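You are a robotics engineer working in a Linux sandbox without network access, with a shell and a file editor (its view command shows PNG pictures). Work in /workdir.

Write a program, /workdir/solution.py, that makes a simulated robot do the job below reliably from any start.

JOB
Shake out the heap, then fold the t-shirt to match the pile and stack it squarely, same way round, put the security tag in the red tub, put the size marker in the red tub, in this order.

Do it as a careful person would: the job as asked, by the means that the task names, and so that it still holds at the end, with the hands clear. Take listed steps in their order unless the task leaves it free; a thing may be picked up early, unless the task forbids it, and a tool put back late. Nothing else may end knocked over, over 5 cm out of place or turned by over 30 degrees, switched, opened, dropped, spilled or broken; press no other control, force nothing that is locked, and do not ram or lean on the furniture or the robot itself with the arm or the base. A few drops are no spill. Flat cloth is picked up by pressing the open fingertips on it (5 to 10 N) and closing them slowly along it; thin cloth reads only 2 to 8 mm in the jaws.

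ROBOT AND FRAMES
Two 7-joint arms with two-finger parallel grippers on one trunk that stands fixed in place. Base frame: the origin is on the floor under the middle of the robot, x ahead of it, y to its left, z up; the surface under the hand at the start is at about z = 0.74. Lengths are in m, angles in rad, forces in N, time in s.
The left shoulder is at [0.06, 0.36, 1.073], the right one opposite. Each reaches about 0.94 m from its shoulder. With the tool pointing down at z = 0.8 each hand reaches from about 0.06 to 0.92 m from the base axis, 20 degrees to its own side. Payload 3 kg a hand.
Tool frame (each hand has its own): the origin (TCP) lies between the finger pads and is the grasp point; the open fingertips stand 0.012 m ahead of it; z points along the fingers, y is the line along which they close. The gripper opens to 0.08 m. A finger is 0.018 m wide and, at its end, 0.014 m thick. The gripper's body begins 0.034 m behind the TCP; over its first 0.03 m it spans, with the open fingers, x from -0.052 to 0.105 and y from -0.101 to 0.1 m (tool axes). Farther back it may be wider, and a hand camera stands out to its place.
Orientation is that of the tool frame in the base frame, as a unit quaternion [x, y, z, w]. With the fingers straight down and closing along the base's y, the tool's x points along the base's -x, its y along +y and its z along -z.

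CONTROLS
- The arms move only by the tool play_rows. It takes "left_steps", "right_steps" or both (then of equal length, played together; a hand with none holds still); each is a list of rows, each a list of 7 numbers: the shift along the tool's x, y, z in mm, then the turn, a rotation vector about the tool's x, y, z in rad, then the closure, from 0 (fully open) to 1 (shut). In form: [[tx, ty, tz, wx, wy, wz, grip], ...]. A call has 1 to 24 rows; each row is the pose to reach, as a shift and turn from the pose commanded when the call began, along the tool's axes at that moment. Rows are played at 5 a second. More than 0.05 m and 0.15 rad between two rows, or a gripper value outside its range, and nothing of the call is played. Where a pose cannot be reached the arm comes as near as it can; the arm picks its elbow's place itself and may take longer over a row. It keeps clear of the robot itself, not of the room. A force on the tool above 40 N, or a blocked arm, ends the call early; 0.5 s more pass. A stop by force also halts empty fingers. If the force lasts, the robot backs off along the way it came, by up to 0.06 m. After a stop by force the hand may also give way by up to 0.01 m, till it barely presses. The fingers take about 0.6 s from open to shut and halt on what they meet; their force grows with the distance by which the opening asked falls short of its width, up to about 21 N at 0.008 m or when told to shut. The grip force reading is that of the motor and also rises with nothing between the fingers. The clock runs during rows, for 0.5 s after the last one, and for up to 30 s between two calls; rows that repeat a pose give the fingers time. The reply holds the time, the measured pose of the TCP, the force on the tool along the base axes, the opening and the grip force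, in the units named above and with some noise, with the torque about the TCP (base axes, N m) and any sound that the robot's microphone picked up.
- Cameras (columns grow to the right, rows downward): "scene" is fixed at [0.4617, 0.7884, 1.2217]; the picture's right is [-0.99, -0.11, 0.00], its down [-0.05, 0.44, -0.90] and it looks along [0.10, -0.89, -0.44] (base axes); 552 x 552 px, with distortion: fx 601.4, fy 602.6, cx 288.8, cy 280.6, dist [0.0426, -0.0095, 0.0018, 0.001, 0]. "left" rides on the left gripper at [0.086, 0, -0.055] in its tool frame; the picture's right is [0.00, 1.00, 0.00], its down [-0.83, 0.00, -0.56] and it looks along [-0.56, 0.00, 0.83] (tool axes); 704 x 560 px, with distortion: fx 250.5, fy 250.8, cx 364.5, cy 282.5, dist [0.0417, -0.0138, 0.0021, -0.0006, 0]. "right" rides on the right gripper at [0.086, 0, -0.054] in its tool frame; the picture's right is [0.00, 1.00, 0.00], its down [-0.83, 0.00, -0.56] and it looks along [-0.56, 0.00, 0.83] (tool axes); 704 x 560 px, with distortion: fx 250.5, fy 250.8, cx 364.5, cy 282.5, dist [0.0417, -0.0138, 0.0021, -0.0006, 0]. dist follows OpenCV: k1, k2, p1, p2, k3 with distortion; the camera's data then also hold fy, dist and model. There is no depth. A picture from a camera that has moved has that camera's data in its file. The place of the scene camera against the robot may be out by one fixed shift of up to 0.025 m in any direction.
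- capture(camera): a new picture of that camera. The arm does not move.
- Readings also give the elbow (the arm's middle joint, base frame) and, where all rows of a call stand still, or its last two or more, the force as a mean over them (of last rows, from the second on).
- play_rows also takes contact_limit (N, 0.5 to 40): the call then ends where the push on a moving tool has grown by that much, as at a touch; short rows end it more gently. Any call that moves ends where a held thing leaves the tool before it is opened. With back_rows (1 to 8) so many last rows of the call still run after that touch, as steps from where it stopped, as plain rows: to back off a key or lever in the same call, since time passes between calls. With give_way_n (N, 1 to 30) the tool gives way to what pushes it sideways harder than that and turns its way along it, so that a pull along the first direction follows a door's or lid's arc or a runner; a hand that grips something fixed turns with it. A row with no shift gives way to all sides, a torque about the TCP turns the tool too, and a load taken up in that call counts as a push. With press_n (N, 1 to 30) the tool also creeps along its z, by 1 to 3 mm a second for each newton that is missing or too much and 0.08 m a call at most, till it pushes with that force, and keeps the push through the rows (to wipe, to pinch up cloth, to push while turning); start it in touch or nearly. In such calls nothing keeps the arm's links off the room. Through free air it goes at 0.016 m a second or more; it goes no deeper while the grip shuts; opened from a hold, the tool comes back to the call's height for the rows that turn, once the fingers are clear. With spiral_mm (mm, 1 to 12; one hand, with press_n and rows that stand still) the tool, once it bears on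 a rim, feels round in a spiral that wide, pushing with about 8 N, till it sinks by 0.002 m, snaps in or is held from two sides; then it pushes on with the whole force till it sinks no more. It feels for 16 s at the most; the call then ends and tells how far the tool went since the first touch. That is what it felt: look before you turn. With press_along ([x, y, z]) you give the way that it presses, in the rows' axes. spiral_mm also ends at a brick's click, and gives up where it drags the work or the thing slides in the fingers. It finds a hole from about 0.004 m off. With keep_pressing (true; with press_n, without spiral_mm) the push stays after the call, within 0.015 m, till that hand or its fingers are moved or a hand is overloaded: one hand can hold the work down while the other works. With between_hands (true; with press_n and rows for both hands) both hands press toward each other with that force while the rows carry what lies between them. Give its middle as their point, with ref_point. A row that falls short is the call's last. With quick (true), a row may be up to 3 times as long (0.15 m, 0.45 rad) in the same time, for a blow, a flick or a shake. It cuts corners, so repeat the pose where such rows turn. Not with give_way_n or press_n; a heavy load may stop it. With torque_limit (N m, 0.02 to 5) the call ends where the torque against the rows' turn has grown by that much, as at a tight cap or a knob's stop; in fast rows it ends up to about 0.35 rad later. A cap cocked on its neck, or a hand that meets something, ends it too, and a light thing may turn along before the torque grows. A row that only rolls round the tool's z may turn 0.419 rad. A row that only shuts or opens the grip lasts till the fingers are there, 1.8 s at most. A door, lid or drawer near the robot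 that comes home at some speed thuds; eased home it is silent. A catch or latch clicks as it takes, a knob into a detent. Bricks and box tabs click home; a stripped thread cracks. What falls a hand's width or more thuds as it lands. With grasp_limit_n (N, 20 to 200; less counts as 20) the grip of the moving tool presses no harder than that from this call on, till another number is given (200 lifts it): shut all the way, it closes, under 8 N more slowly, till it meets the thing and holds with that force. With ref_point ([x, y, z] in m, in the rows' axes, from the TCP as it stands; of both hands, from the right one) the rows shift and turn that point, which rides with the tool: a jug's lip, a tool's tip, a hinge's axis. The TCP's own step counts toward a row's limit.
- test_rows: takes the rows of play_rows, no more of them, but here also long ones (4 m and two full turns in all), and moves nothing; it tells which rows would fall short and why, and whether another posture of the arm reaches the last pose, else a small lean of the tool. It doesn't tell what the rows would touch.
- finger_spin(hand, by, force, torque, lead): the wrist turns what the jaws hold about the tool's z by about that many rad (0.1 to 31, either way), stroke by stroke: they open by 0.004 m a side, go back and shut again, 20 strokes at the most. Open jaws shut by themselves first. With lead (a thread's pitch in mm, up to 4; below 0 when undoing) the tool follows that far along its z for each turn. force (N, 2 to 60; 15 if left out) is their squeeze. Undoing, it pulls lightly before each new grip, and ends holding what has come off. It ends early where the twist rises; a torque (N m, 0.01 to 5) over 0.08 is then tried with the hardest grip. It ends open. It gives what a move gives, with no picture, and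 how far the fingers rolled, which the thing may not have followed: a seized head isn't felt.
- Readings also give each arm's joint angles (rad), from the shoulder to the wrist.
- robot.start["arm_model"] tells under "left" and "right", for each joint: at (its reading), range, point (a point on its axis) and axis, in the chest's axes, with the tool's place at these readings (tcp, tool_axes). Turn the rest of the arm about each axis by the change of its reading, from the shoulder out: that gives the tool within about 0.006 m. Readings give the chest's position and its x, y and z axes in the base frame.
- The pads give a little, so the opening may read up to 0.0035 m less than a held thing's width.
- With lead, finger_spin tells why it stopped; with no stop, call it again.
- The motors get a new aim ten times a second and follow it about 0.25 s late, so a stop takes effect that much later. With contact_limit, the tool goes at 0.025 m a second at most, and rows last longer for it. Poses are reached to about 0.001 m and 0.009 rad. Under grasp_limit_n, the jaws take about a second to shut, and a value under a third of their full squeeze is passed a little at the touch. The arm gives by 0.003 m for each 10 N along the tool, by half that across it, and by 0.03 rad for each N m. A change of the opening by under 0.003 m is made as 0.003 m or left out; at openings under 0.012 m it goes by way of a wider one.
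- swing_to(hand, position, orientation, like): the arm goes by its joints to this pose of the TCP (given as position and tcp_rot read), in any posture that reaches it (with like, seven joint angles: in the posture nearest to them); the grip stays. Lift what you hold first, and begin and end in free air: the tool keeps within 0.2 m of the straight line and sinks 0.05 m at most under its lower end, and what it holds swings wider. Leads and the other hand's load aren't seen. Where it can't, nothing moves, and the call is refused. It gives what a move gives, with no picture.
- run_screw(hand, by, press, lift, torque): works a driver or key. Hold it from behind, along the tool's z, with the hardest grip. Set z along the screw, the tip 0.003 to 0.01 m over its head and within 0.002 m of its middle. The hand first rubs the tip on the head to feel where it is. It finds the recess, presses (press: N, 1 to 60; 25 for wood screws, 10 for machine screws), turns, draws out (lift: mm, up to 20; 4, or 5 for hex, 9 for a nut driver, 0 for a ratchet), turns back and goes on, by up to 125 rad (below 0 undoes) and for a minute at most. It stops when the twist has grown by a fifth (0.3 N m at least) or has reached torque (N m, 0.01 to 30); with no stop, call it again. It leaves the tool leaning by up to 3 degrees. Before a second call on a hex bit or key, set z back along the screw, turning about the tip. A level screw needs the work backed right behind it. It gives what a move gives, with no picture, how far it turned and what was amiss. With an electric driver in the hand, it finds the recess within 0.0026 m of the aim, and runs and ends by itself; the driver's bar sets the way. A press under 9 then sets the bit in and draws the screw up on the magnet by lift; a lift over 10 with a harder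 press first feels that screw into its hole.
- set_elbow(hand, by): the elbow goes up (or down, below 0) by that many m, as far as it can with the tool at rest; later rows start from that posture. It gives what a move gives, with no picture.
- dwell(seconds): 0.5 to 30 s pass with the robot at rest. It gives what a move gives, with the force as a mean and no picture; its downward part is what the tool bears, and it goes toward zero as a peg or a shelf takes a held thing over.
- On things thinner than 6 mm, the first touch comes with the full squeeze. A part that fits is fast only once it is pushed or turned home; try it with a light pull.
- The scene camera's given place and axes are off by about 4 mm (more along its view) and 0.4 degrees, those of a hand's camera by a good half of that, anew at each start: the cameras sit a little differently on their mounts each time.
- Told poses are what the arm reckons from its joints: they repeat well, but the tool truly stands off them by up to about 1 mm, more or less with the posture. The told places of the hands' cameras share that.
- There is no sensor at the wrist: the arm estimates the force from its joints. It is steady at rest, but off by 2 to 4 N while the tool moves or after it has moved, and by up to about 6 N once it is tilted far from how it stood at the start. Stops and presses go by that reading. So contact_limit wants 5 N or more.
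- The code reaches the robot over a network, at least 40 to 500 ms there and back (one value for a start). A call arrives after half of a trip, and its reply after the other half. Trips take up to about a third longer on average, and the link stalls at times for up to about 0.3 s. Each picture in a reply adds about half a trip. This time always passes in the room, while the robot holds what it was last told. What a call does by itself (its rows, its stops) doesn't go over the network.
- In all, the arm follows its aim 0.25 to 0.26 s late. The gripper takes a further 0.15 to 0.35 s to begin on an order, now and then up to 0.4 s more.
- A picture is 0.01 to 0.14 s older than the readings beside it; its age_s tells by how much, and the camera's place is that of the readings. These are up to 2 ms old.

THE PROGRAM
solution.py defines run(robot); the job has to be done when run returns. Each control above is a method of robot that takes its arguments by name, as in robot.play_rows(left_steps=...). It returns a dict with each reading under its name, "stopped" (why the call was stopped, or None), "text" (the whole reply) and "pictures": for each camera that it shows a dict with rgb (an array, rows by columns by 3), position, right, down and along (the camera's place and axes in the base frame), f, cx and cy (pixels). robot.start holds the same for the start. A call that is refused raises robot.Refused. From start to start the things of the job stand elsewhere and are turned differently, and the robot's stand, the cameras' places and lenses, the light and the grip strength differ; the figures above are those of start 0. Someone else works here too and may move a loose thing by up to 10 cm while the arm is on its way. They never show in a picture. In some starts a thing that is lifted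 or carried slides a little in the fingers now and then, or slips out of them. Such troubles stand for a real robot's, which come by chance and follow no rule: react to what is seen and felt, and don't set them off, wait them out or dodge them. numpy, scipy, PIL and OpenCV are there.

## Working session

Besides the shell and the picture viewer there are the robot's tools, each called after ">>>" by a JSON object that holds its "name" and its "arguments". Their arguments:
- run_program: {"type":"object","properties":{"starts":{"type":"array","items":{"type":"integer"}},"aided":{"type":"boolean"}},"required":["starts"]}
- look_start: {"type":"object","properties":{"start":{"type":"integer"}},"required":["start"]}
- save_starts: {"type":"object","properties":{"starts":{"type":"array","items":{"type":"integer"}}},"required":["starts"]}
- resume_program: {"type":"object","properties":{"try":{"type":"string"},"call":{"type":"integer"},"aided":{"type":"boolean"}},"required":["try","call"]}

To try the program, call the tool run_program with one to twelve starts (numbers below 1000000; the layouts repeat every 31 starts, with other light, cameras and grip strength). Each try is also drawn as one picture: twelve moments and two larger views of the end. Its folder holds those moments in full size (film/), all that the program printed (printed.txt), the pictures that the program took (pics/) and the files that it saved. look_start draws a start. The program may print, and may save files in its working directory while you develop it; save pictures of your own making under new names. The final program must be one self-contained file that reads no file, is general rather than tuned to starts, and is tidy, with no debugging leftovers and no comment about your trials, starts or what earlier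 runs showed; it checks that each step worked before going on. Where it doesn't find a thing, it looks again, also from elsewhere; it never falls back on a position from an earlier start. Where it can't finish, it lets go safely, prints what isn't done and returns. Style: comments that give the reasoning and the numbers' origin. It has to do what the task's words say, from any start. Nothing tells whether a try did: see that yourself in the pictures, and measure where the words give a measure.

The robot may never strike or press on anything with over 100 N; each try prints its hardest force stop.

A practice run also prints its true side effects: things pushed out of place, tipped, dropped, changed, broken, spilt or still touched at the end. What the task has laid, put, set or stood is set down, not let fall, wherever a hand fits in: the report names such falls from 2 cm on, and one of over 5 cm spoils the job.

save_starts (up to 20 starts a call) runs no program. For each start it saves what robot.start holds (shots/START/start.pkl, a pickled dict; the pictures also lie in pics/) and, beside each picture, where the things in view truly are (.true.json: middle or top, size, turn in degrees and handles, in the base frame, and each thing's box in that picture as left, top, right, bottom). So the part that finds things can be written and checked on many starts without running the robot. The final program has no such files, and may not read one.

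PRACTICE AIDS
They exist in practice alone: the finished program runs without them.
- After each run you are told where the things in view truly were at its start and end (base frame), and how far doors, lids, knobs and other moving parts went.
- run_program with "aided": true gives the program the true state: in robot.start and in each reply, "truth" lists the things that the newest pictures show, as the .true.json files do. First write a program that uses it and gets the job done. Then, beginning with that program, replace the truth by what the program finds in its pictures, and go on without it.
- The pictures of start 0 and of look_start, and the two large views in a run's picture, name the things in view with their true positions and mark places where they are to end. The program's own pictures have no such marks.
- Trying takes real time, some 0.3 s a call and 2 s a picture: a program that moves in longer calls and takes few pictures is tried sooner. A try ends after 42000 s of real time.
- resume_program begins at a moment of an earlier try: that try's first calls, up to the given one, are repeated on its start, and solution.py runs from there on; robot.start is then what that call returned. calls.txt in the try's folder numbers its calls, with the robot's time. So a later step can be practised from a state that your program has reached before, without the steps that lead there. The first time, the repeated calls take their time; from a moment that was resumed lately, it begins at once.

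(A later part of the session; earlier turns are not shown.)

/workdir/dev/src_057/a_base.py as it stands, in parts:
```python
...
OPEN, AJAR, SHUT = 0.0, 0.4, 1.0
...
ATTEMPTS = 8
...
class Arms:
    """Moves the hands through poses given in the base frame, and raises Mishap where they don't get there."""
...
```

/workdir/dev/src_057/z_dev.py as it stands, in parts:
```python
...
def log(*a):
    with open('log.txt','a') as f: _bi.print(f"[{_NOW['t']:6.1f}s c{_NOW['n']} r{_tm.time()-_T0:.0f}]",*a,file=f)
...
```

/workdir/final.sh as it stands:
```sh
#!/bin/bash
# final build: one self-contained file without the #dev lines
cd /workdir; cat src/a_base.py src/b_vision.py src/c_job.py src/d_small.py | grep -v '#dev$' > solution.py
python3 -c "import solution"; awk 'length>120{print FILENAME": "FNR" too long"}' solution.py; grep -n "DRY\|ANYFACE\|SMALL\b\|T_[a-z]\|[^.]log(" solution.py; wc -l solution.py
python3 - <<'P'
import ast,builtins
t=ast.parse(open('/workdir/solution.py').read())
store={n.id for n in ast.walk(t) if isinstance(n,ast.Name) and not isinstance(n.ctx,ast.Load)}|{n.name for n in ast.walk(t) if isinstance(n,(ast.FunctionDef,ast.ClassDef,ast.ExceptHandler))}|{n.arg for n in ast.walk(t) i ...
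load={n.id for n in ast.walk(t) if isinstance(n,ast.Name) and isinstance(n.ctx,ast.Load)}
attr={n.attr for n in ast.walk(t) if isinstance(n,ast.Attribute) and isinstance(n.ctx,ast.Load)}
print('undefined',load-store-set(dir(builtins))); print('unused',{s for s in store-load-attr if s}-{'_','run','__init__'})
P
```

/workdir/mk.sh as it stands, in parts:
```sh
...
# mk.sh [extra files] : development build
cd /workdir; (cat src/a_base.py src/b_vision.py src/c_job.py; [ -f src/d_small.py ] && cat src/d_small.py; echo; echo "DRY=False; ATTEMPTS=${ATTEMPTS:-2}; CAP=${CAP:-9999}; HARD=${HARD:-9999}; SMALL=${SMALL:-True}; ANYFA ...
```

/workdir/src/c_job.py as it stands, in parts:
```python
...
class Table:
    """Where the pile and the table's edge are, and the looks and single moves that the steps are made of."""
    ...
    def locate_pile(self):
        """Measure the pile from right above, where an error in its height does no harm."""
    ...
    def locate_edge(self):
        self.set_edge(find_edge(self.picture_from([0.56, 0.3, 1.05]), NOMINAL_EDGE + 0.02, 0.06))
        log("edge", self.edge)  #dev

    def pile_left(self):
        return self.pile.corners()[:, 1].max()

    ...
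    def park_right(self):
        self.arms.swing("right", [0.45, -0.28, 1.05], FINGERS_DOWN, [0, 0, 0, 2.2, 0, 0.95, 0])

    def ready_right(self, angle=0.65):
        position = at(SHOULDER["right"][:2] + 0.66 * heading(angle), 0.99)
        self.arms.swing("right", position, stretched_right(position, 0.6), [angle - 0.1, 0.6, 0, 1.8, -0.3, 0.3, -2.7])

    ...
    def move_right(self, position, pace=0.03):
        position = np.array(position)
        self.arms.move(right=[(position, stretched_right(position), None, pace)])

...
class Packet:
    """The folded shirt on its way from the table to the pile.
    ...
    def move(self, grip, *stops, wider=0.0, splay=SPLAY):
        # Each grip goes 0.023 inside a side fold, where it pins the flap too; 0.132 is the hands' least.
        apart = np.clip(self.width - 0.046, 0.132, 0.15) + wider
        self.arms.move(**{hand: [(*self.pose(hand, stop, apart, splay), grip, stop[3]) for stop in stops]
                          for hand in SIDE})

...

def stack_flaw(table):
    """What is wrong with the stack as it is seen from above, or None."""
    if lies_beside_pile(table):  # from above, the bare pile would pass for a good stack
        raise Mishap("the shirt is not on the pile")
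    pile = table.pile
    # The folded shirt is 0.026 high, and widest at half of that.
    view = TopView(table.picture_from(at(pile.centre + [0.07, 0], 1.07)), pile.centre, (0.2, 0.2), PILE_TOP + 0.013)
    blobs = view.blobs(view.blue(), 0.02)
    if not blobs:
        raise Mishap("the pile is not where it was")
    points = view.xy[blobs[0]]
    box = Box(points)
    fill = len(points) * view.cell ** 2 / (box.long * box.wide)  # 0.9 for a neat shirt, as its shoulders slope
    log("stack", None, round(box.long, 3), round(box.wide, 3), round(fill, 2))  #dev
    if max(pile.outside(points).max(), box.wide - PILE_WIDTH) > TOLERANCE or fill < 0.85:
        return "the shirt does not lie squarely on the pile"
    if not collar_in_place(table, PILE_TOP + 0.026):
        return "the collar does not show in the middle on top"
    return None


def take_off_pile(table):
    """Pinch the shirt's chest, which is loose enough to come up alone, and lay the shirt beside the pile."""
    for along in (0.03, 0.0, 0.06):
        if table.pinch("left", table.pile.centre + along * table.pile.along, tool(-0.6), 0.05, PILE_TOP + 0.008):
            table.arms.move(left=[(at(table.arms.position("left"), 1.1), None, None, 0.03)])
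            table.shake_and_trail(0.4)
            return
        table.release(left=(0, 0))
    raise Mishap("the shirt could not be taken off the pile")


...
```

```bash
cd /workdir; python3 - <<'E'
s=open('src/c_job.py').read(); o=open('dev/src_055/c_job.py').read()
s=s[:s.index('def stack_flaw')]+o[o.index('def stack_flaw'):o.index('def take_off_pile')]+s[s.index('def take_off_pile'):]
open('src/c_job.py','w').write(s)
E
sed -n '/^def stack_flaw/,/^def take_off/p' src/c_job.py; sed -n 1,100p src/d_small.py
cat > src/dry3.py <<'E'
DRY=True; ATTEMPTS=8
def run(robot):
    t=Table(Arms(robot)); a=t.arms
    def step(name,f,*x):
        try: r=f(*x); log('ok',name,r); return True
        except Mishap as m: log('FAIL',name,m); print('FAIL',name,m)
    t.park_right(); t.locate_pile(); t.locate_edge()
    p=Packet(t); p.y=max(0.46, t.pile_left() + 0.125); p.skew=np.random.choice([-0.07,0.07]); p.size=0.228; p.width=0.17; log('y',round(p.y,3),p.skew,p.width)
    step('take',p.take) and step('drape',p.drape) and step('collar',p.smooth_collar) and step('flaw',stack_flaw,t)
    t.ready_right(1.0); t.move_right([0.54, 0.28, 0.93]); a.move(right=[(None,None,SHUT)]); step('withdraw',t.withdraw)
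E
./mk.sh src/dry3.py
```

```text
def stack_flaw(table):
    """What is wrong with the stack, seen from above, or None. A fold is widest at half its height of 0.026."""
    pile = table.pile
    view = TopView(table.picture_from(at(pile.centre + [0.07, 0], 1.07)), pile.centre, (0.2, 0.2), PILE_TOP + 0.013)
    collar_shows = collar_in_place(table, PILE_TOP + 0.026)
    if lies_beside_pile(table):  # from above, the bare pile would pass for a good stack
        return "the shirt is not on the pile"
    T_snap(table.arms, "end")  #dev
    blobs = view.blobs(view.blue(), 0.02)
    if not blobs:
        return "the pile is not where it was"
    points = view.xy[blobs[0]]
    box = Box(points)
    fill = len(points) * view.cell ** 2 / (box.long * box.wide)  # about 0.9, as the shoulders slope
    if pile.outside(points).max() > TOLERANCE or box.wide > PILE_WIDTH + TOLERANCE or fill < 0.85:
        return "the shirt does not lie squarely on the pile"
    return None if collar_shows else "the collar does not show in the middle on top"


def take_off_pile(table):


# ---------------------------------------------------------------- step 4: the small things


class SmallThing:
    """The tag or the marker on its way into the tub. All three lie right of the pile, so the right hand does it."""

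    EMPTY = 0.006  # the thinnest part of either thing reads 0.011 in the jaws

    def __init__(self, table, name, finder):
        self.table, self.arms = table, table.arms
        self.name, self.finder = name, finder
        self.grasps = []  # position, rotation and closure for each time that the hand came down round the thing

    def picture_over(self, xy, height):
        yaw = 0.8  # the middle of the last joint's range; leant back, the camera sees more below it
        position, here = at(xy + 0.07 * heading(yaw), TABLE_Z + height), self.arms.position("right")
        rise = [(at(here, 0.9),)] if here[2] < 0.89 else []
        self.arms.move(right=rise + [(position, reaching("right", position, tool(yaw, -0.2)), None, 0.08), (None,)])
        return self.arms.look("right")

    def search(self, finder, name, near):
        """Look near a place, then all round it. Returns the nearest find and the picture that shows it."""
        for shift in ((0, 0), (-0.06, 0.05), (0.05, -0.1), (-0.06, -0.15), (0.06, 0.12)):
            picture = self.picture_over(near + shift, 0.26)
            # Farther out than 0.2 the hand's own fingers are in the picture.
            found = [box for box in finder(picture, near + shift)
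                     if length(box.centre - near - shift) < 0.2 and self.table.pile.outside(box.centre) > 0]
            if found:
                return min(found, key=lambda box: length(box.centre - near)), picture
        raise Mishap(f"the {name} was not found")

    def obstacles(self, picture, near):
        """What the hand must clear, each 0.003 larger than it is seen, which is the hand camera's error."""
        things = [(self.table.pile, PILE_TOP + 0.036)]  # the stack's height at its rounded edges
        things += [(tub, TUB_RIM) for tub in find_tub(picture, near)]
        things += [(box, TABLE_Z + 0.025) for box in find_tag(picture, near) + find_marker(picture, near)]
        return [(Box(box.corners(0.003)), top) for box, top in things]

    def choose_grasp(self, thing, others):
        """The place, yaw, lean and gap for a grip that clears the other things."""
        # The tag's round knob would wedge out of the jaws. It draws the centroid its way, so grip the other way.
        on_bar = np.clip(2.5 * (thing.centre - thing.centroid) @ thing.along, -0.008, 0.008) * (self.name == TAG)
        choices = []
        # Leaning lifts one side of the gripper over the stack or the tub; a small slant is undone by the jaws.
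        leans, slants, spares = (0, 0.2, -0.2, 0.35, -0.35), (0, -0.25, 0.25), (0.022, 0.014)
        for quarter, lean, slant, spare in product(range(4), leans, slants, spares):
            yaw = bearing(thing.along) + quarter * np.pi / 2 + slant
            width, shift = (thing.long, 0) if quarter % 2 else (thing.wide, on_bar)
            gap = min(width + spare, FULL_GAP)
            spot = at(thing.centre + shift * thing.along, TABLE_Z + FINGERTIP + 0.004 + 0.005 * abs(lean))
            if right_can_turn(spot, yaw):
                # Room round the hand counts first, then a narrow, upright, straight grip along a line not yet tried.
                room = min(clearance(hand_outline(spot, tool(yaw, lean), gap), others), 0.01)
                failures = sum(abs(rot[:, 1] @ tool(yaw)[:, 1]) > 0.99 for _, rot, _ in self.grasps)
                score = room + 0.25 * spare - width * (0.15 + 0.5 * abs(slant)) - 0.012 * abs(lean) - 0.01 * failures
                choices.append((score, spot, yaw, lean, gap))
        return max(choices, key=lambda choice: choice[0])[1:]

    def pick(self, thing):
        """Look from close above till the thing is seen where it was last, then grip it. Returns the hand's lean."""
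        arms = self.arms
        for _ in range(3):
            picture = self.picture_over(thing.centre, 0.19)
            found = self.finder(picture, thing.centre)
            if not found:
                raise Mishap(f"the {self.name} is no longer there")
            thing, before = min(found, key=lambda box: length(box.centre - thing.centre)), thing
            if length(thing.centre - before.centre) < 0.025:
                break
        others = [(box, top) for box, top in self.obstacles(picture, thing.centre)
                  if length(box.centre - thing.centre) > 0.015]
        spot, yaw, lean, gap = self.choose_grasp(thing, others)
        log("pick", self.name, thing.centre.round(3), T_thing(self.name), "yaw", round(yaw, 2), "slant", round(wrap(4 * (yaw - bearing(thing.along))) / 4, 2), lean, round(gap, 3))  #dev
        self.grasps.append((spot, tool(yaw, lean), opening(gap)))
        arms.move(right=[(spot + 0.12 * UP, tool(yaw, lean), opening(gap), 0.08), (spot + 0.05 * UP,)])
        if not arms.feel_to("right", spot) and arms.position("right")[2] > spot[2] + 0.004:
            raise Mishap(f"the hand met something above the {self.name}")
        arms.play({"right": [(arms.position("right"), arms.rotation("right"), SHUT)]}, grasp_limit_n=20)
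        log("gap", arms.gap("right"))  #dev
        self.check_hold()
        return lean

    def check_hold(self):
        if self.arms.gap("right") < self.EMPTY:
            raise Mishap(f"the {self.name} is not in the hand")

    def set_in_tub(self, tub, lean):
        """Set the thing on the tub's floor, clear of its walls and of what lies there already."""
        arms = self.arms
        for _ in range(3):
            before = tub
            tub, picture = self.search(find_tub, "red tub", tub.centre)
            if length(tub.centre - before.centre) < 0.03:
                break
        self.check_hold()
        others = [(box, top) for box, top in self.obstacles(picture, tub.centre) if top != TUB_RIM]
        held = arms.gap("right")
        gap = held + 0.012
```

>>> {"name": "run_program", "arguments": {"starts": [44,58], "aided": true}}

```text
start 44: the program ran to its end; ended at 112 s after 55 calls; force stops 0; side effects: none; picture: runs/064_start44/film.png
truly, at the start (base frame, m): blue t-shirt middle [0.669, 0.293, 0.77], its own corners (two of the hem, then the upper outer ends) [[0.598, 0.285, 0.742], [0.653, 0.291, 0.741], [0.705, 0.191, 0.741], [0.609, 0.368, 0.741]], the middle of its top edge [0.755, 0.266, 0.744], 20% lying open; security tag middle [0.596, -0.206, 0.749], turned -172.0 degrees; red tub top [0.626, -0.321, 0.743], turned 93.0 degrees; size marker middle [0.482, -0.253, 0.75], turned -22.0 degrees; red tub middle [0.626, -0.321, 0.762], turned 93.0 degrees; folded blue t-shirt middle [0.583, -0.065, 0.771], turned -84.0 degrees; rim block pack middle [0.545, -0.599, 0.802], turned -85.0 degrees; folded blue t-shirt middle [0.594, -0.057, 0.75], turned -87.0 degrees; lint sheet pack middle [0.615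, -0.599, 0.807], turned -86.0 degrees; lint sheet pack middle [0.545, -0.682, 0.807], turned -85.0 degrees; display hook middle [0.735, -0.54, 0.807], turned -90.0 degrees; rim block pack middle [0.615, -0.682, 0.802], turned -94.0 degrees
truly, at the end (base frame, m): blue t-shirt middle [0.669, 0.293, 0.77], its own corners (two of the hem, then the upper outer ends) [[0.598, 0.285, 0.742], [0.653, 0.291, 0.741], [0.705, 0.191, 0.741], [0.609, 0.368, 0.741]], the middle of its top edge [0.755, 0.266, 0.744], 20% lying open; security tag middle [0.596, -0.206, 0.749], turned -172.0 degrees; red tub top [0.626, -0.321, 0.743], turned 93.0 degrees; size marker middle [0.482, -0.253, 0.75], turned -22.0 degrees; red tub middle [0.626, -0.321, 0.762], turned 93.0 degrees; folded blue t-shirt middle [0.583, -0.065, 0.771], turned -84.0 degrees; folded blue t-shirt middle [0.594, -0.057, 0.75], turned -87.0 degrees; rim block pack middle [0.545, -0.599, 0.802], turned -85.0 degrees; lint sheet pack middle [0.615, -0.599, 0.807], turned -86.0 degrees

start 58: the program ran to its end; ended at 99 s after 54 calls; force stops 0; side effects: none; picture: runs/064_start58/film.png
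truly, at the start (base frame, m): blue t-shirt middle [0.651, 0.468, 0.77], its own corners (two of the hem, then the upper outer ends) [[0.722, 0.476, 0.742], [0.666, 0.469, 0.741], [0.615, 0.569, 0.741], [0.711, 0.392, 0.741]], the middle of its top edge [0.564, 0.494, 0.744], 20% lying open; security tag middle [0.518, -0.095, 0.749], turned -92.0 degrees; red tub top [0.647, 0.01, 0.743], turned -88.0 degrees; size marker middle [0.548, -0.036, 0.75], turned -142.0 degrees; folded blue t-shirt middle [0.575, 0.213, 0.771], turned -82.0 degrees; folded blue t-shirt middle [0.586, 0.224, 0.75], turned -84.0 degrees; lint sheet pack middle [0.615, -0.399, 0.807], turned -86.0 degrees; rim block pack middle [0.545, -0.399, 0.802], turned -85.0 degrees; display hook middle [0.735, -0.34, 0.807], turned -90.0 degrees; display hook middle [0.735, -0.4, 0.807], turned -90.0 degrees; lint sheet pack middle [0.545, -0.482, 0.807], turned -85.0 degrees; rim block pack middle [0.615, -0.482, 0.802], turned -94.0 degrees; red tub middle [0.647, 0.01, 0.762], turned -88.0 degrees; display hook middle [0.735, -0.46, 0.807], turned -90.0 degrees; clothes basket middle [0.858, 0.074, 0.765], turned -89.0 degrees
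truly, at the end (base frame, m): blue t-shirt middle [0.651, 0.468, 0.77], its own corners (two of the hem, then the upper outer ends) [[0.722, 0.476, 0.742], [0.666, 0.469, 0.741], [0.615, 0.569, 0.741], [0.711, 0.392, 0.741]], the middle of its top edge [0.564, 0.494, 0.744], 20% lying open; security tag middle [0.518, -0.095, 0.749], turned -92.0 degrees; red tub top [0.647, 0.01, 0.743], turned -88.0 degrees; size marker middle [0.548, -0.036, 0.75], turned -142.0 degrees; rim block pack middle [0.545, -0.399, 0.802], turned -85.0 degrees; lint sheet pack middle [0.615, -0.399, 0.807], turned -86.0 degrees; lint sheet pack middle [0.545, -0.482, 0.807], turned -85.0 degrees; rim block pack middle [0.615, -0.482, 0.802], turned -94.0 degrees; folded blue t-shirt middle [0.575, 0.213, 0.771], turned -82.0 degrees; display hook middle [0.735, -0.34, 0.807], turned -90.0 degrees; folded blue t-shirt middle [0.586, 0.224, 0.75], turned -84.0 degrees; display hook middle [0.735, -0.4, 0.807], turned -90.0 degrees; display hook middle [0.735, -0.46, 0.807], turned -90.0 degrees
```

```bash
cd /workdir; ./final.sh; cp solution.py dev/final_065.py; cp -r src dev/src_065; ls runs | sed 's/.*start//' | sort -n | uniq | awk '$1>300{printf "%s(%s) ",$1,$1%31}'
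```

```text
1489 solution.py
undefined set()
unused set()
310(0) 312(2) 318(8) 322(12) 324(14) 327(17) 328(18) 329(19) 332(22) 333(23) 337(27) 339(29) 373(1) 375(3) 379(7) 381(9) 382(10) 385(13) 387(15) 388(16) 392(20) 393(21) 396(24) 398(26) 
```

>>> {"name": "run_program", "arguments": {"starts": [405,406,407,408,409,414,416,420,428,430,431,433]}}

```text
start 405: the program ran to its end; ended at 530 s after 221 calls; force stops 0; side effects: none; picture: runs/065_start405/film.png
truly, at the start (base frame, m): blue t-shirt middle [0.651, 0.317, 0.77], its own corners (two of the hem, then the upper outer ends) [[0.722, 0.325, 0.742], [0.667, 0.319, 0.741], [0.615, 0.419, 0.741], [0.711, 0.242, 0.741]], the middle of its top edge [0.564, 0.344, 0.744], 20% lying open; security tag middle [0.466, -0.219, 0.751], turned -52.0 degrees; red tub top [0.627, -0.203, 0.743], turned -103.0 degrees; size marker middle [0.475, -0.136, 0.75], turned -128.0 degrees; rim block pack middle [0.545, -0.549, 0.802], turned -85.0 degrees; lint sheet pack middle [0.615, -0.549, 0.807], turned -86.0 degrees; red tub middle [0.627, -0.203, 0.762], turned -103.0 degrees; folded blue t-shirt middle [0.576, 0.022, 0.771], turned -88.0 degrees; display hook middle [0.735, -0.49, 0.807], turned -90.0 degrees; folded blue t-shirt middle [0.586, 0.027, 0.75], turned -90.0 degrees; display hook middle [0.735, -0.55, 0.807], turned -90.0 degrees; lint sheet pack middle [0.545, -0.632, 0.807], turned -86.0 degrees; rim block pack middle [0.615, -0.632, 0.802], turned -94.0 degrees; display hook middle [0.735, -0.61, 0.807], turned -90.0 degrees
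truly, at the end (base frame, m): blue t-shirt middle [0.561, 0.022, 0.794], its own corners (two of the hem, then the upper outer ends) [[0.665, 0.058, 0.783], [0.643, -0.046, 0.794], [0.588, 0.068, 0.792], [0.61, 0.019, 0.785]], the middle of its top edge [0.67, 0.01, 0.783], 27% lying open; security tag middle [0.612, -0.206, 0.755], turned 78.0 degrees; red tub top [0.627, -0.203, 0.743], turned -103.0 degrees; size marker middle [0.653, -0.213, 0.754], turned 167.0 degrees; red tub middle [0.627, -0.203, 0.762], turned -103.0 degrees; rim block pack middle [0.545, -0.549, 0.802], turned -85.0 degrees; lint sheet pack middle [0.615, -0.549, 0.807], turned -86.0 degrees; folded blue t-shirt middle [0.576, 0.022, 0.771], turned -88.0 degrees; lint sheet pack middle [0.545, -0.632, 0.807], turned -86.0 degrees; folded blue t-shirt middle [0.586, 0.027, 0.75], turned -90.0 degrees

start 406: the program ran to its end; ended at 325 s after 157 calls; force stops 0; side effects: none; picture: runs/065_start406/film.png
truly, at the start (base frame, m): blue t-shirt middle [0.668, 0.493, 0.77], its own corners (two of the hem, then the upper outer ends) [[0.598, 0.485, 0.742], [0.653, 0.491, 0.741], [0.705, 0.391, 0.741], [0.609, 0.568, 0.741]], the middle of its top edge [0.755, 0.466, 0.744], 20% lying open; security tag middle [0.533, -0.047, 0.749], turned 75.0 degrees; red tub top [0.65, -0.057, 0.743], turned -85.0 degrees; size marker middle [0.549, -0.12, 0.75], turned -116.0 degrees; lint sheet pack middle [0.615, -0.399, 0.807], turned -86.0 degrees; rim block pack middle [0.545, -0.399, 0.802], turned -85.0 degrees; display hook middle [0.735, -0.34, 0.807], turned -90.0 degrees; folded blue t-shirt middle [0.576, 0.174, 0.771], turned -79.0 degrees; display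 hook middle [0.735, -0.4, 0.807], turned -90.0 degrees; folded blue t-shirt middle [0.587, 0.186, 0.75], turned -82.0 degrees; lint sheet pack middle [0.545, -0.482, 0.807], turned -85.0 degrees; rim block pack middle [0.615, -0.482, 0.802], turned -94.0 degrees; red tub middle [0.65, -0.057, 0.762], turned -85.0 degrees; display hook middle [0.735, -0.46, 0.807], turned -90.0 degrees; clothes basket middle [0.882, 0.107, 0.765], turned -87.0 degrees
truly, at the end (base frame, m): blue t-shirt middle [0.578, 0.174, 0.795], its own corners (two of the hem, then the upper outer ends) [[0.668, 0.242, 0.792], [0.658, 0.157, 0.786], [0.591, 0.218, 0.786], [0.614, 0.141, 0.783]], the middle of its top edge [0.681, 0.197, 0.783], 28% lying open; security tag middle [0.652, -0.055, 0.753], turned 5.0 degrees; red tub top [0.65, -0.057, 0.743], turned -85.0 degrees; size marker middle [0.611, -0.06, 0.754], turned 178.0 degrees; rim block pack middle [0.545, -0.399, 0.802], turned -85.0 degrees; lint sheet pack middle [0.615, -0.399, 0.807], turned -86.0 degrees; lint sheet pack middle [0.545, -0.482, 0.807], turned -85.0 degrees; rim block pack middle [0.615, -0.482, 0.802], turned -94.0 degrees; display hook middle [0.735, -0.34, 0.807], turned -90.0 degrees; folded blue t-shirt middle [0.576, 0.174, 0.771], turned -79.0 degrees; display hook middle [0.735, -0.4, 0.807], turned -90.0 degrees; red tub middle [0.65, -0.057, 0.762], turned -85.0 degrees; folded blue t-shirt middle [0.587, 0.186, 0.75], turned -82.0 degrees; display hook middle [0.735, -0.46, 0.807], turned -90.0 degrees

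start 407: the program ran to its end; ended at 313 s after 157 calls; force stops 0; side effects: none; picture: runs/065_start407/film.png
truly, at the start (base frame, m): blue t-shirt middle [0.669, 0.493, 0.77], its own corners (two of the hem, then the upper outer ends) [[0.598, 0.485, 0.742], [0.653, 0.491, 0.741], [0.705, 0.391, 0.741], [0.609, 0.568, 0.741]], the middle of its top edge [0.756, 0.466, 0.744], 20% lying open; security tag middle [0.517, -0.007, 0.751], turned -64.0 degrees; red tub top [0.577, -0.137, 0.743], turned -158.0 degrees; size marker middle [0.467, 0.004, 0.75], turned -133.0 degrees; folded blue t-shirt middle [0.567, 0.143, 0.771], turned -88.0 degrees; folded blue t-shirt middle [0.577, 0.148, 0.75], turned -90.0 degrees; red tub middle [0.577, -0.137, 0.762], turned -158.0 degrees; rim block pack middle [0.545, -0.399, 0.802], turned -85.0 degrees; lint sheet pack middle [0.615, -0.399, 0.807], turned -86.0 degrees; display hook middle [0.735, -0.34, 0.807], turned -90.0 degrees; lint sheet pack middle [0.545, -0.482, 0.807], turned -86.0 degrees; rim block pack middle [0.615, -0.482, 0.802], turned -94.0 degrees; display hook middle [0.735, -0.4, 0.807], turned -90.0 degrees
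truly, at the end (base frame, m): blue t-shirt middle [0.546, 0.144, 0.794], its own corners (two of the hem, then the upper outer ends) [[0.636, 0.179, 0.783], [0.634, 0.088, 0.796], [0.546, 0.174, 0.796], [0.609, 0.157, 0.791]], the middle of its top edge [0.651, 0.147, 0.783], 28% lying open; security tag middle [0.575, -0.126, 0.755], turned -158.0 degrees; red tub top [0.578, -0.137, 0.743], turned -158.0 degrees; size marker middle [0.586, -0.157, 0.754], turned 89.0 degrees; rim block pack middle [0.545, -0.399, 0.802], turned -85.0 degrees; lint sheet pack middle [0.615, -0.399, 0.807], turned -86.0 degrees; lint sheet pack middle [0.545, -0.482, 0.807], turned -86.0 degrees; red tub middle [0.578, -0.137, 0.762], turned -158.0 degrees; rim block pack middle [0.615, -0.482, 0.802], turned -94.0 degrees; display hook middle [0.735, -0.34, 0.807], turned -90.0 degrees; display hook middle [0.735, -0.4, 0.807], turned -90.0 degrees; folded blue t-shirt middle [0.567, 0.143, 0.771], turned -88.0 degrees; display hook middle [0.735, -0.46, 0.807], turned -90.0 degrees; folded blue t-shirt middle [0.577, 0.148, 0.75], turned -90.0 degrees

start 408: the program ran to its end; ended at 898 s after 376 calls; force stops 0; side effects: none; picture: runs/065_start408/film.png
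truly, at the start (base frame, m): blue t-shirt middle [0.668, 0.393, 0.77], its own corners (two of the hem, then the upper outer ends) [[0.598, 0.385, 0.742], [0.653, 0.391, 0.741], [0.705, 0.291, 0.741], [0.609, 0.468, 0.741]], the middle of its top edge [0.755, 0.366, 0.744], 20% lying open; security tag middle [0.492, -0.201, 0.749], turned 15.0 degrees; red tub top [0.634, -0.145, 0.743], turned -100.0 degrees; size marker middle [0.466, -0.094, 0.75], turned 159.0 degrees; folded blue t-shirt middle [0.583, 0.071, 0.771], turned -95.0 degrees; folded blue t-shirt middle [0.592, 0.069, 0.75], turned -97.0 degrees; rim block pack middle [0.545, -0.499, 0.802], turned -85.0 degrees; red tub middle [0.634, -0.145, 0.762], turned -100.0 degrees; lint sheet pack middle [0.615, -0.499, 0.807], turned -86.0 degrees; lint sheet pack middle [0.545, -0.582, 0.807], turned -85.0 degrees; display hook middle [0.735, -0.44, 0.807], turned -90.0 degrees; rim block pack middle [0.615, -0.582, 0.802], turned -94.0 degrees; display hook middle [0.735, -0.5, 0.807], turned -90.0 degrees
truly, at the end (base frame, m): blue t-shirt middle [0.587, 0.075, 0.796], its own corners (two of the hem, then the upper outer ends) [[0.68, 0.127, 0.783], [0.659, 0.041, 0.792], [0.617, 0.073, 0.784], [0.62, 0.091, 0.782]], the middle of its top edge [0.688, 0.063, 0.788], 26% lying open; security tag middle [0.623, -0.14, 0.753], turned 80.0 degrees; red tub top [0.635, -0.145, 0.743], turned -100.0 degrees; size marker middle [0.666, -0.152, 0.754], turned 80.0 degrees; rim block pack middle [0.545, -0.499, 0.802], turned -85.0 degrees; red tub middle [0.635, -0.145, 0.762], turned -100.0 degrees; lint sheet pack middle [0.615, -0.499, 0.807], turned -86.0 degrees; lint sheet pack middle [0.545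, -0.582, 0.807], turned -85.0 degrees; rim block pack middle [0.615, -0.582, 0.802], turned -94.0 degrees; display hook middle [0.735, -0.44, 0.807], turned -90.0 degrees
Beginning again because the shirt does not lie squarely on the pile.

start 409: the program ran to its end; ended at 797 s after 356 calls; force stops 0; side effects: none; picture: runs/065_start409/film.png
truly, at the start (base frame, m): blue t-shirt middle [0.669, 0.393, 0.77], its own corners (two of the hem, then the upper outer ends) [[0.598, 0.385, 0.742], [0.653, 0.391, 0.741], [0.705, 0.291, 0.741], [0.609, 0.468, 0.741]], the middle of its top edge [0.756, 0.366, 0.744], 20% lying open; security tag middle [0.549, -0.163, 0.749], turned -23.0 degrees; red tub top [0.67, -0.162, 0.743], turned -91.0 degrees; size marker middle [0.485, -0.132, 0.75], turned -147.0 degrees; folded blue t-shirt middle [0.582, 0.056, 0.771], turned -89.0 degrees; rim block pack middle [0.545, -0.499, 0.802], turned -85.0 degrees; lint sheet pack middle [0.615, -0.499, 0.807], turned -86.0 degrees; folded blue t-shirt middle [0.592, 0.06, 0.75], turned -91.0 degrees; red tub middle [0.67, -0.162, 0.762], turned -91.0 degrees; display hook middle [0.735, -0.44, 0.807], turned -90.0 degrees; lint sheet pack middle [0.545, -0.582, 0.807], turned -86.0 degrees; display hook middle [0.735, -0.5, 0.807], turned -90.0 degrees; rim block pack middle [0.615, -0.582, 0.802], turned -94.0 degrees; display hook middle [0.735, -0.56, 0.807], turned -90.0 degrees
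truly, at the end (base frame, m): blue t-shirt middle [0.57, 0.058, 0.796], its own corners (two of the hem, then the upper outer ends) [[0.664, 0.103, 0.783], [0.639, 0.017, 0.802], [0.602, 0.065, 0.783], [0.619, 0.097, 0.784]], the middle of its top edge [0.658, 0.034, 0.806], 26% lying open; security tag middle [0.652, -0.153, 0.753], turned 88.0 degrees; red tub top [0.671, -0.161, 0.743], turned -91.0 degrees; size marker middle [0.69, -0.159, 0.754], turned -180.0 degrees; rim block pack middle [0.545, -0.499, 0.802], turned -85.0 degrees; lint sheet pack middle [0.615, -0.499, 0.807], turned -86.0 degrees; red tub middle [0.671, -0.161, 0.762], turned -91.0 degrees; lint sheet pack middle [0.545, -0.582, 0.807], turned -86.0 degrees; rim block pack middle [0.615, -0.582, 0.802], turned -94.0 degrees; display hook middle [0.735, -0.44, 0.807], turned -90.0 degrees
Beginning again because the shirt does not lie squarely on the pile.

start 414: the program ran to its end; ended at 301 s after 151 calls; force stops 0; side effects: none; picture: runs/065_start414/film.png
truly, at the start (base frame, m): blue t-shirt middle [0.668, 0.393, 0.77], its own corners (two of the hem, then the upper outer ends) [[0.598, 0.385, 0.742], [0.653, 0.391, 0.741], [0.705, 0.291, 0.741], [0.609, 0.468, 0.741]], the middle of its top edge [0.755, 0.366, 0.744], 20% lying open; security tag middle [0.519, -0.183, 0.749], turned 98.0 degrees; red tub top [0.652, -0.127, 0.743], turned -102.0 degrees; size marker middle [0.54, -0.104, 0.75], turned 45.0 degrees; rim block pack middle [0.545, -0.499, 0.802], turned -85.0 degrees; folded blue t-shirt middle [0.579, 0.122, 0.771], turned -82.0 degrees; lint sheet pack middle [0.615, -0.499, 0.807], turned -86.0 degrees; folded blue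 t-shirt middle [0.59, 0.132, 0.75], turned -85.0 degrees; lint sheet pack middle [0.545, -0.582, 0.807], turned -85.0 degrees; red tub middle [0.652, -0.127, 0.762], turned -102.0 degrees; display hook middle [0.735, -0.44, 0.807], turned -90.0 degrees; rim block pack middle [0.615, -0.582, 0.802], turned -94.0 degrees; display hook middle [0.735, -0.5, 0.807], turned -90.0 degrees
truly, at the end (base frame, m): blue t-shirt middle [0.571, 0.116, 0.795], its own corners (two of the hem, then the upper outer ends) [[0.661, 0.159, 0.783], [0.664, 0.091, 0.793], [0.566, 0.157, 0.802], [0.606, 0.158, 0.782]], the middle of its top edge [0.679, 0.132, 0.783], 27% lying open; security tag middle [0.636, -0.117, 0.753], turned 79.0 degrees; red tub top [0.652, -0.127, 0.743], turned -102.0 degrees; size marker middle [0.685, -0.134, 0.754], turned -92.0 degrees; rim block pack middle [0.545, -0.499, 0.802], turned -85.0 degrees; lint sheet pack middle [0.615, -0.499, 0.807], turned -86.0 degrees; red tub middle [0.652, -0.127, 0.762], turned -102.0 degrees; lint sheet pack middle [0.545, -0.582, 0.807], turned -85.0 degrees; rim block pack middle [0.615, -0.582, 0.802], turned -94.0 degrees; display hook middle [0.735, -0.44, 0.807], turned -90.0 degrees; folded blue t-shirt middle [0.579, 0.122, 0.771], turned -82.0 degrees

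start 416: the program ran to its end; ended at 332 s after 164 calls; force stops 0; side effects: none; picture: runs/065_start416/film.png
truly, at the start (base frame, m): blue t-shirt middle [0.669, 0.293, 0.77], its own corners (two of the hem, then the upper outer ends) [[0.598, 0.285, 0.742], [0.653, 0.291, 0.741], [0.705, 0.191, 0.741], [0.609, 0.368, 0.741]], the middle of its top edge [0.755, 0.266, 0.744], 20% lying open; security tag middle [0.596, -0.206, 0.749], turned -172.0 degrees; red tub top [0.626, -0.321, 0.743], turned 93.0 degrees; size marker middle [0.482, -0.253, 0.75], turned -22.0 degrees; folded blue t-shirt middle [0.583, -0.065, 0.771], turned -84.0 degrees; folded blue t-shirt middle [0.594, -0.057, 0.75], turned -87.0 degrees; red tub middle [0.626, -0.321, 0.762], turned 93.0 degrees; rim block pack middle [0.545, -0.599, 0.802], turned -85.0 degrees; lint sheet pack middle [0.615, -0.599, 0.807], turned -86.0 degrees; display hook middle [0.735, -0.54, 0.807], turned -90.0 degrees; lint sheet pack middle [0.545, -0.682, 0.807], turned -85.0 degrees; rim block pack middle [0.615, -0.682, 0.802], turned -94.0 degrees; display hook middle [0.735, -0.6, 0.807], turned -90.0 degrees
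truly, at the end (base frame, m): blue t-shirt middle [0.577, -0.065, 0.797], its own corners (two of the hem, then the upper outer ends) [[0.669, -0.032, 0.783], [0.647, -0.092, 0.789], [0.587, -0.034, 0.799], [0.606, -0.017, 0.782]], the middle of its top edge [0.684, -0.041, 0.787], 26% lying open; security tag middle [0.622, -0.326, 0.753], turned -161.0 degrees; red tub top [0.626, -0.321, 0.743], turned 93.0 degrees; size marker middle [0.607, -0.298, 0.754], turned 4.0 degrees; red tub middle [0.626, -0.321, 0.762], turned 93.0 degrees; folded blue t-shirt middle [0.583, -0.065, 0.771], turned -84.0 degrees; folded blue t-shirt middle [0.594, -0.057, 0.75], turned -87.0 degrees; rim block pack middle [0.545, -0.599, 0.802], turned -85.0 degrees; lint sheet pack middle [0.615, -0.599, 0.807], turned -86.0 degrees

start 420: the program ran to its end; ended at 490 s after 224 calls; force stops 0; side effects: none; picture: runs/065_start420/film.png
truly, at the start (base frame, m): blue t-shirt middle [0.651, 0.468, 0.77], its own corners (two of the hem, then the upper outer ends) [[0.722, 0.476, 0.742], [0.666, 0.469, 0.741], [0.615, 0.569, 0.741], [0.711, 0.392, 0.741]], the middle of its top edge [0.564, 0.494, 0.744], 20% lying open; security tag middle [0.453, -0.065, 0.749], turned 74.0 degrees; red tub top [0.666, -0.058, 0.743], turned -91.0 degrees; size marker middle [0.557, -0.023, 0.75], turned -147.0 degrees; display hook middle [0.735, -0.34, 0.807], turned -90.0 degrees; folded blue t-shirt middle [0.594, 0.162, 0.771], turned -94.0 degrees; lint sheet pack middle [0.615, -0.399, 0.807], turned -86.0 degrees; rim block pack middle [0.545, -0.399, 0.802], turned -85.0 degrees; folded blue t-shirt middle [0.604, 0.161, 0.75], turned -96.0 degrees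; display hook middle [0.735, -0.4, 0.807], turned -90.0 degrees; red tub middle [0.666, -0.058, 0.762], turned -91.0 degrees; display hook middle [0.735, -0.46, 0.807], turned -90.0 degrees; rim block pack middle [0.615, -0.482, 0.802], turned -94.0 degrees; lint sheet pack middle [0.545, -0.482, 0.807], turned -85.0 degrees; clothes basket middle [0.894, 0.053, 0.765], turned -88.0 degrees
truly, at the end (base frame, m): blue t-shirt middle [0.58, 0.161, 0.795], its own corners (two of the hem, then the upper outer ends) [[0.681, 0.203, 0.792], [0.657, 0.108, 0.796], [0.621, 0.168, 0.782], [0.621, 0.189, 0.785]], the middle of its top edge [0.692, 0.15, 0.783], 28% lying open; security tag middle [0.651, -0.051, 0.753], turned 89.0 degrees; red tub top [0.666, -0.058, 0.743], turned -91.0 degrees; size marker middle [0.687, -0.062, 0.754], turned -172.0 degrees; rim block pack middle [0.545, -0.399, 0.802], turned -85.0 degrees; lint sheet pack middle [0.615, -0.399, 0.807], turned -86.0 degrees; lint sheet pack middle [0.545, -0.482, 0.807], turned -85.0 degrees; rim block pack middle [0.615, -0.482, 0.802], turned -94.0 degrees; display hook middle [0.735, -0.34, 0.807], turned -90.0 degrees; display hook middle [0.735, -0.4, 0.807], turned -90.0 degrees; folded blue t-shirt middle [0.594, 0.162, 0.771], turned -94.0 degrees; red tub middle [0.666, -0.058, 0.762], turned -91.0 degrees; folded blue t-shirt middle [0.604, 0.161, 0.75], turned -96.0 degrees; display hook middle [0.735, -0.46, 0.807], turned -90.0 degrees

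start 428: the program ran to its end; ended at 680 s after 308 calls; force stops 0; side effects: none; picture: runs/065_start428/film.png
truly, at the start (base frame, m): blue t-shirt middle [0.669, 0.393, 0.77], its own corners (two of the hem, then the upper outer ends) [[0.598, 0.385, 0.742], [0.653, 0.391, 0.741], [0.705, 0.291, 0.741], [0.609, 0.468, 0.741]], the middle of its top edge [0.756, 0.366, 0.744], 20% lying open; security tag middle [0.478, -0.032, 0.749], turned 175.0 degrees; red tub top [0.639, -0.142, 0.743], turned -66.0 degrees; size marker middle [0.518, -0.125, 0.75], turned 57.0 degrees; folded blue t-shirt middle [0.578, 0.12, 0.771], turned -88.0 degrees; folded blue t-shirt middle [0.588, 0.125, 0.75], turned -91.0 degrees; rim block pack middle [0.545, -0.499, 0.802], turned -85.0 degrees; lint sheet pack middle [0.615, -0.499, 0.807], turned -86.0 degrees; display hook middle [0.735, -0.44, 0.807], turned -90.0 degrees; lint sheet pack middle [0.545, -0.582, 0.807], turned -86.0 degrees; red tub middle [0.639, -0.142, 0.762], turned -66.0 degrees; display hook middle [0.735, -0.5, 0.807], turned -90.0 degrees; rim block pack middle [0.615, -0.582, 0.802], turned -94.0 degrees; display hook middle [0.735, -0.56, 0.807], turned -90.0 degrees
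truly, at the end (base frame, m): blue t-shirt middle [0.573, 0.12, 0.795], its own corners (two of the hem, then the upper outer ends) [[0.665, 0.155, 0.783], [0.651, 0.078, 0.791], [0.575, 0.152, 0.787], [0.621, 0.117, 0.782]], the middle of its top edge [0.684, 0.129, 0.783], 27% lying open; security tag middle [0.643, -0.145, 0.753], turned -159.0 degrees; red tub top [0.639, -0.142, 0.743], turned -66.0 degrees; size marker middle [0.61, -0.159, 0.754], turned -73.0 degrees; rim block pack middle [0.545, -0.499, 0.802], turned -85.0 degrees; lint sheet pack middle [0.615, -0.499, 0.807], turned -86.0 degrees; red tub middle [0.639, -0.142, 0.762], turned -66.0 degrees; lint sheet pack middle [0.545, -0.582, 0.807], turned -86.0 degrees; rim block pack middle [0.615, -0.582, 0.802], turned -94.0 degrees; display hook middle [0.735, -0.44, 0.807], turned -90.0 degrees; folded blue t-shirt middle [0.578, 0.12, 0.771], turned -88.0 degrees
Beginning again because the shirt is not folded to the pile's shape.

start 430: the program ran to its end; ended at 2167 s after 953 calls; force stops 0; side effects: none; picture: runs/065_start430/film.png
truly, at the start (base frame, m): blue t-shirt middle [0.651, 0.467, 0.77], its own corners (two of the hem, then the upper outer ends) [[0.722, 0.475, 0.742], [0.667, 0.469, 0.741], [0.615, 0.569, 0.741], [0.711, 0.392, 0.741]], the middle of its top edge [0.564, 0.494, 0.744], 20% lying open; security tag middle [0.518, -0.095, 0.749], turned -92.0 degrees; red tub top [0.647, 0.009, 0.743], turned -88.0 degrees; size marker middle [0.548, -0.036, 0.75], turned -142.0 degrees; folded blue t-shirt middle [0.575, 0.213, 0.771], turned -82.0 degrees; folded blue t-shirt middle [0.587, 0.224, 0.75], turned -84.0 degrees; rim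 block pack middle [0.545, -0.399, 0.802], turned -85.0 degrees; lint sheet pack middle [0.615, -0.399, 0.807], turned -86.0 degrees; red tub middle [0.647, 0.009, 0.762], turned -88.0 degrees; display hook middle [0.735, -0.34, 0.807], turned -90.0 degrees; clothes basket middle [0.858, 0.073, 0.765], turned -89.0 degrees; lint sheet pack middle [0.545, -0.482, 0.807], turned -86.0 degrees; display hook middle [0.735, -0.4, 0.807], turned -90.0 degrees; rim block pack middle [0.615, -0.482, 0.802], turned -94.0 degrees; display hook middle [0.735, -0.46, 0.807], turned -90.0 degrees
truly, at the end (base frame, m): blue t-shirt middle [0.578, 0.206, 0.794], its own corners (two of the hem, then the upper outer ends) [[0.667, 0.252, 0.784], [0.669, 0.178, 0.79], [0.562, 0.233, 0.789], [0.642, 0.215, 0.783]], the middle of its top edge [0.689, 0.228, 0.79], 29% lying open; security tag middle [0.621, 0.0, 0.753], turned -90.0 degrees; red tub top [0.647, 0.009, 0.743], turned -88.0 degrees; size marker middle [0.668, 0.008, 0.754], turned -178.0 degrees; rim block pack middle [0.545, -0.399, 0.802], turned -85.0 degrees; lint sheet pack middle [0.615, -0.399, 0.807], turned -86.0 degrees; lint sheet pack middle [0.545, -0.482, 0.807], turned -86.0 degrees; rim block pack middle [0.615, -0.482, 0.802], turned -94.0 degrees; folded blue t-shirt middle [0.575, 0.212, 0.771], turned -82.0 degrees; display hook middle [0.735, -0.34, 0.807], turned -90.0 degrees; folded blue t-shirt middle [0.587, 0.222, 0.75], turned -84.0 degrees; display hook middle [0.735, -0.4, 0.807], turned -90.0 degrees; display hook middle [0.735, -0.46, 0.807], turned -90.0 degrees
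Beginning again because the shirt does not lie squarely on the pile.
Beginning again because the shirt does not lie squarely on the pile.
Beginning again because the shirt does not lie squarely on the pile.
Not done as asked: the shirt does not lie squarely on the pile.

start 431: the program ran to its end; ended at 301 s after 150 calls; force stops 0; side effects: none; picture: runs/065_start431/film.png
truly, at the start (base frame, m): blue t-shirt middle [0.669, 0.393, 0.77], its own corners (two of the hem, then the upper outer ends) [[0.598, 0.385, 0.742], [0.653, 0.391, 0.741], [0.705, 0.291, 0.741], [0.609, 0.468, 0.741]], the middle of its top edge [0.756, 0.366, 0.744], 20% lying open; security tag middle [0.517, -0.165, 0.749], turned -152.0 degrees; red tub top [0.659, -0.13, 0.743], turned -79.0 degrees; size marker middle [0.602, -0.228, 0.75], turned -113.0 degrees; rim block pack middle [0.545, -0.499, 0.802], turned -85.0 degrees; lint sheet pack middle [0.615, -0.499, 0.807], turned -86.0 degrees; folded blue t-shirt middle [0.577, 0.066, 0.771], turned -87.0 degrees; folded blue t-shirt middle [0.589, 0.072, 0.75], turned -89.0 degrees; display hook middle [0.735, -0.44, 0.807], turned -90.0 degrees; lint sheet pack middle [0.545, -0.582, 0.807], turned -86.0 degrees; red tub middle [0.659, -0.13, 0.762], turned -79.0 degrees; rim block pack middle [0.615, -0.582, 0.802], turned -94.0 degrees; display hook middle [0.735, -0.5, 0.807], turned -90.0 degrees; display hook middle [0.735, -0.56, 0.807], turned -90.0 degrees; clothes basket middle [0.883, -0.033, 0.765], turned -86.0 degrees
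truly, at the end (base frame, m): blue t-shirt middle [0.574, 0.068, 0.794], its own corners (two of the hem, then the upper outer ends) [[0.631, 0.097, 0.79], [0.654, 0.027, 0.783], [0.583, 0.093, 0.8], [0.623, 0.093, 0.783]], the middle of its top edge [0.684, 0.083, 0.786], 28% lying open; security tag middle [0.639, -0.149, 0.753], turned -79.0 degrees; red tub top [0.659, -0.13, 0.743], turned -79.0 degrees; size marker middle [0.688, -0.133, 0.754], turned -152.0 degrees; rim block pack middle [0.545, -0.499, 0.802], turned -85.0 degrees; lint sheet pack middle [0.615, -0.499, 0.807], turned -86.0 degrees; red tub middle [0.659, -0.13, 0.762], turned -79.0 degrees; lint sheet pack middle [0.545, -0.582, 0.807], turned -86.0 degrees; rim block pack middle [0.615, -0.582, 0.802], turned -94.0 degrees; display hook middle [0.735, -0.44, 0.807], turned -90.0 degrees

start 433: the program ran to its end; ended at 297 s after 151 calls; force stops 0; side effects: none; picture: runs/065_start433/film.png
truly, at the start (base frame, m): blue t-shirt middle [0.668, 0.393, 0.77], its own corners (two of the hem, then the upper outer ends) [[0.598, 0.385, 0.742], [0.653, 0.391, 0.741], [0.705, 0.291, 0.741], [0.609, 0.468, 0.741]], the middle of its top edge [0.755, 0.366, 0.744], 20% lying open; security tag middle [0.465, -0.202, 0.749], turned -20.0 degrees; red tub top [0.672, -0.149, 0.743], turned -95.0 degrees; size marker middle [0.5, -0.15, 0.75], turned 107.0 degrees; display hook middle [0.735, -0.44, 0.807], turned -90.0 degrees; lint sheet pack middle [0.615, -0.499, 0.807], turned -86.0 degrees; rim block pack middle [0.545, -0.499, 0.802], turned -85.0 degrees; red tub middle [0.672, -0.149, 0.762], turned -95.0 degrees; display hook middle [0.735, -0.5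, 0.807], turned -90.0 degrees; folded blue t-shirt middle [0.563, 0.09, 0.771], turned -88.0 degrees; rim block pack middle [0.615, -0.582, 0.802], turned -94.0 degrees; folded blue t-shirt middle [0.573, 0.095, 0.75], turned -91.0 degrees; lint sheet pack middle [0.545, -0.582, 0.807], turned -85.0 degrees; display hook middle [0.735, -0.56, 0.807], turned -90.0 degrees
truly, at the end (base frame, m): blue t-shirt middle [0.563, 0.092, 0.797], its own corners (two of the hem, then the upper outer ends) [[0.648, 0.133, 0.793], [0.633, 0.065, 0.799], [0.579, 0.11, 0.797], [0.61, 0.133, 0.782]], the middle of its top edge [0.671, 0.107, 0.785], 25% lying open; security tag middle [0.652, -0.137, 0.753], turned 86.0 degrees; red tub top [0.672, -0.149, 0.743], turned -95.0 degrees; size marker middle [0.692, -0.155, 0.754], turned 85.0 degrees; rim block pack middle [0.545, -0.499, 0.802], turned -85.0 degrees; lint sheet pack middle [0.615, -0.499, 0.807], turned -86.0 degrees; red tub middle [0.672, -0.149, 0.762], turned -95.0 degrees; lint sheet pack middle [0.545, -0.582, 0.807], turned -85.0 degrees; rim block pack middle [0.615, -0.582, 0.802], turned -94.0 degrees; display hook middle [0.735, -0.44, 0.807], turned -90.0 degrees
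```

```bash
cd /workdir; cmp solution.py dev/final_065.py && echo same; cd dev; cat fin.py; python3 fin.py 065
```

```text
same
import sys,glob,re,json; sys.path.insert(0,'/workdir/dev'); sys.path.insert(0,'/workdir')
from seq import *
def pic(f):
    p=json.load(open(f[:-4]+'.json')); p['rgb']=cv2.imread(f)[...,::-1].copy(); return p
def lefts(d): return sorted(glob.glob(d+'/pics/*_left.png'))
def checks(d,P):
    L=lefts(d); out=[]
    for a,b in zip(L[8:],L[9:]):
        pa,pb=[json.load(open(f[:-4]+'.json'))['position'] for f in(a,b)]
        if abs(pb[1]-P[1])<0.04 and pb[2]<1.06 and abs(pa[1]-P[1])<0.04: out.append((a,b))
    return out
def top(f,P,z=0.80,txt=''):
    v=S.TopView(pic(f),np.array(P[:2]),(0.17,0.15),z,0.0008,P[2]); im=np.clip(v.rgb*(150/np.percentile(v.rgb,80)),0,255).astype(np.uint8)
    b=v.blobs(v.blue(),0.01)[0]; q=(v.xy[b]-P[:2])@v.axes.T*1000
    im=np.ascontiguousarray(im[::-1,::-1]); H,W=im.shape[:2]
    for m,c in((0,(255,255,0)),(0.025,(255,0,0))):
        cv2.rectangle(im,(int(W/2-(0.0945+m)/.0008),int(H/2-(0.1145+m)/.0008)),(int(W/2+(0.0945+m)/.0008),int(H/2+(0.1145+m)/.0008)),c,1)
    cv2.putText(im,txt+f" x{q[:,0].min():.0f}..{q[:,0].max():.0f} y{q[:,1].min():.0f}..{q[:,1].max():.0f}",(4,18),0,0.55,(255,255,255),2)
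    return im
if __name__=='__main__':
    ims=[]
    for d in sorted(glob.glob(f'/workdir/runs/{sys.argv[1]}_start*')):
        st=d.split('start')[1]; P=pile_truth(st); C=checks(d,P)
        for k,(a,b) in enumerate(C):
            if (k==len(C)-1)==(len(sys.argv)<3): ims.append(top(a,P,txt=st))
    while len(ims)%4: ims.append(ims[0]*0)
    save('o.png',np.vstack([np.hstack(ims[k:k+4]) for k in range(0,len(ims),4)]))
```

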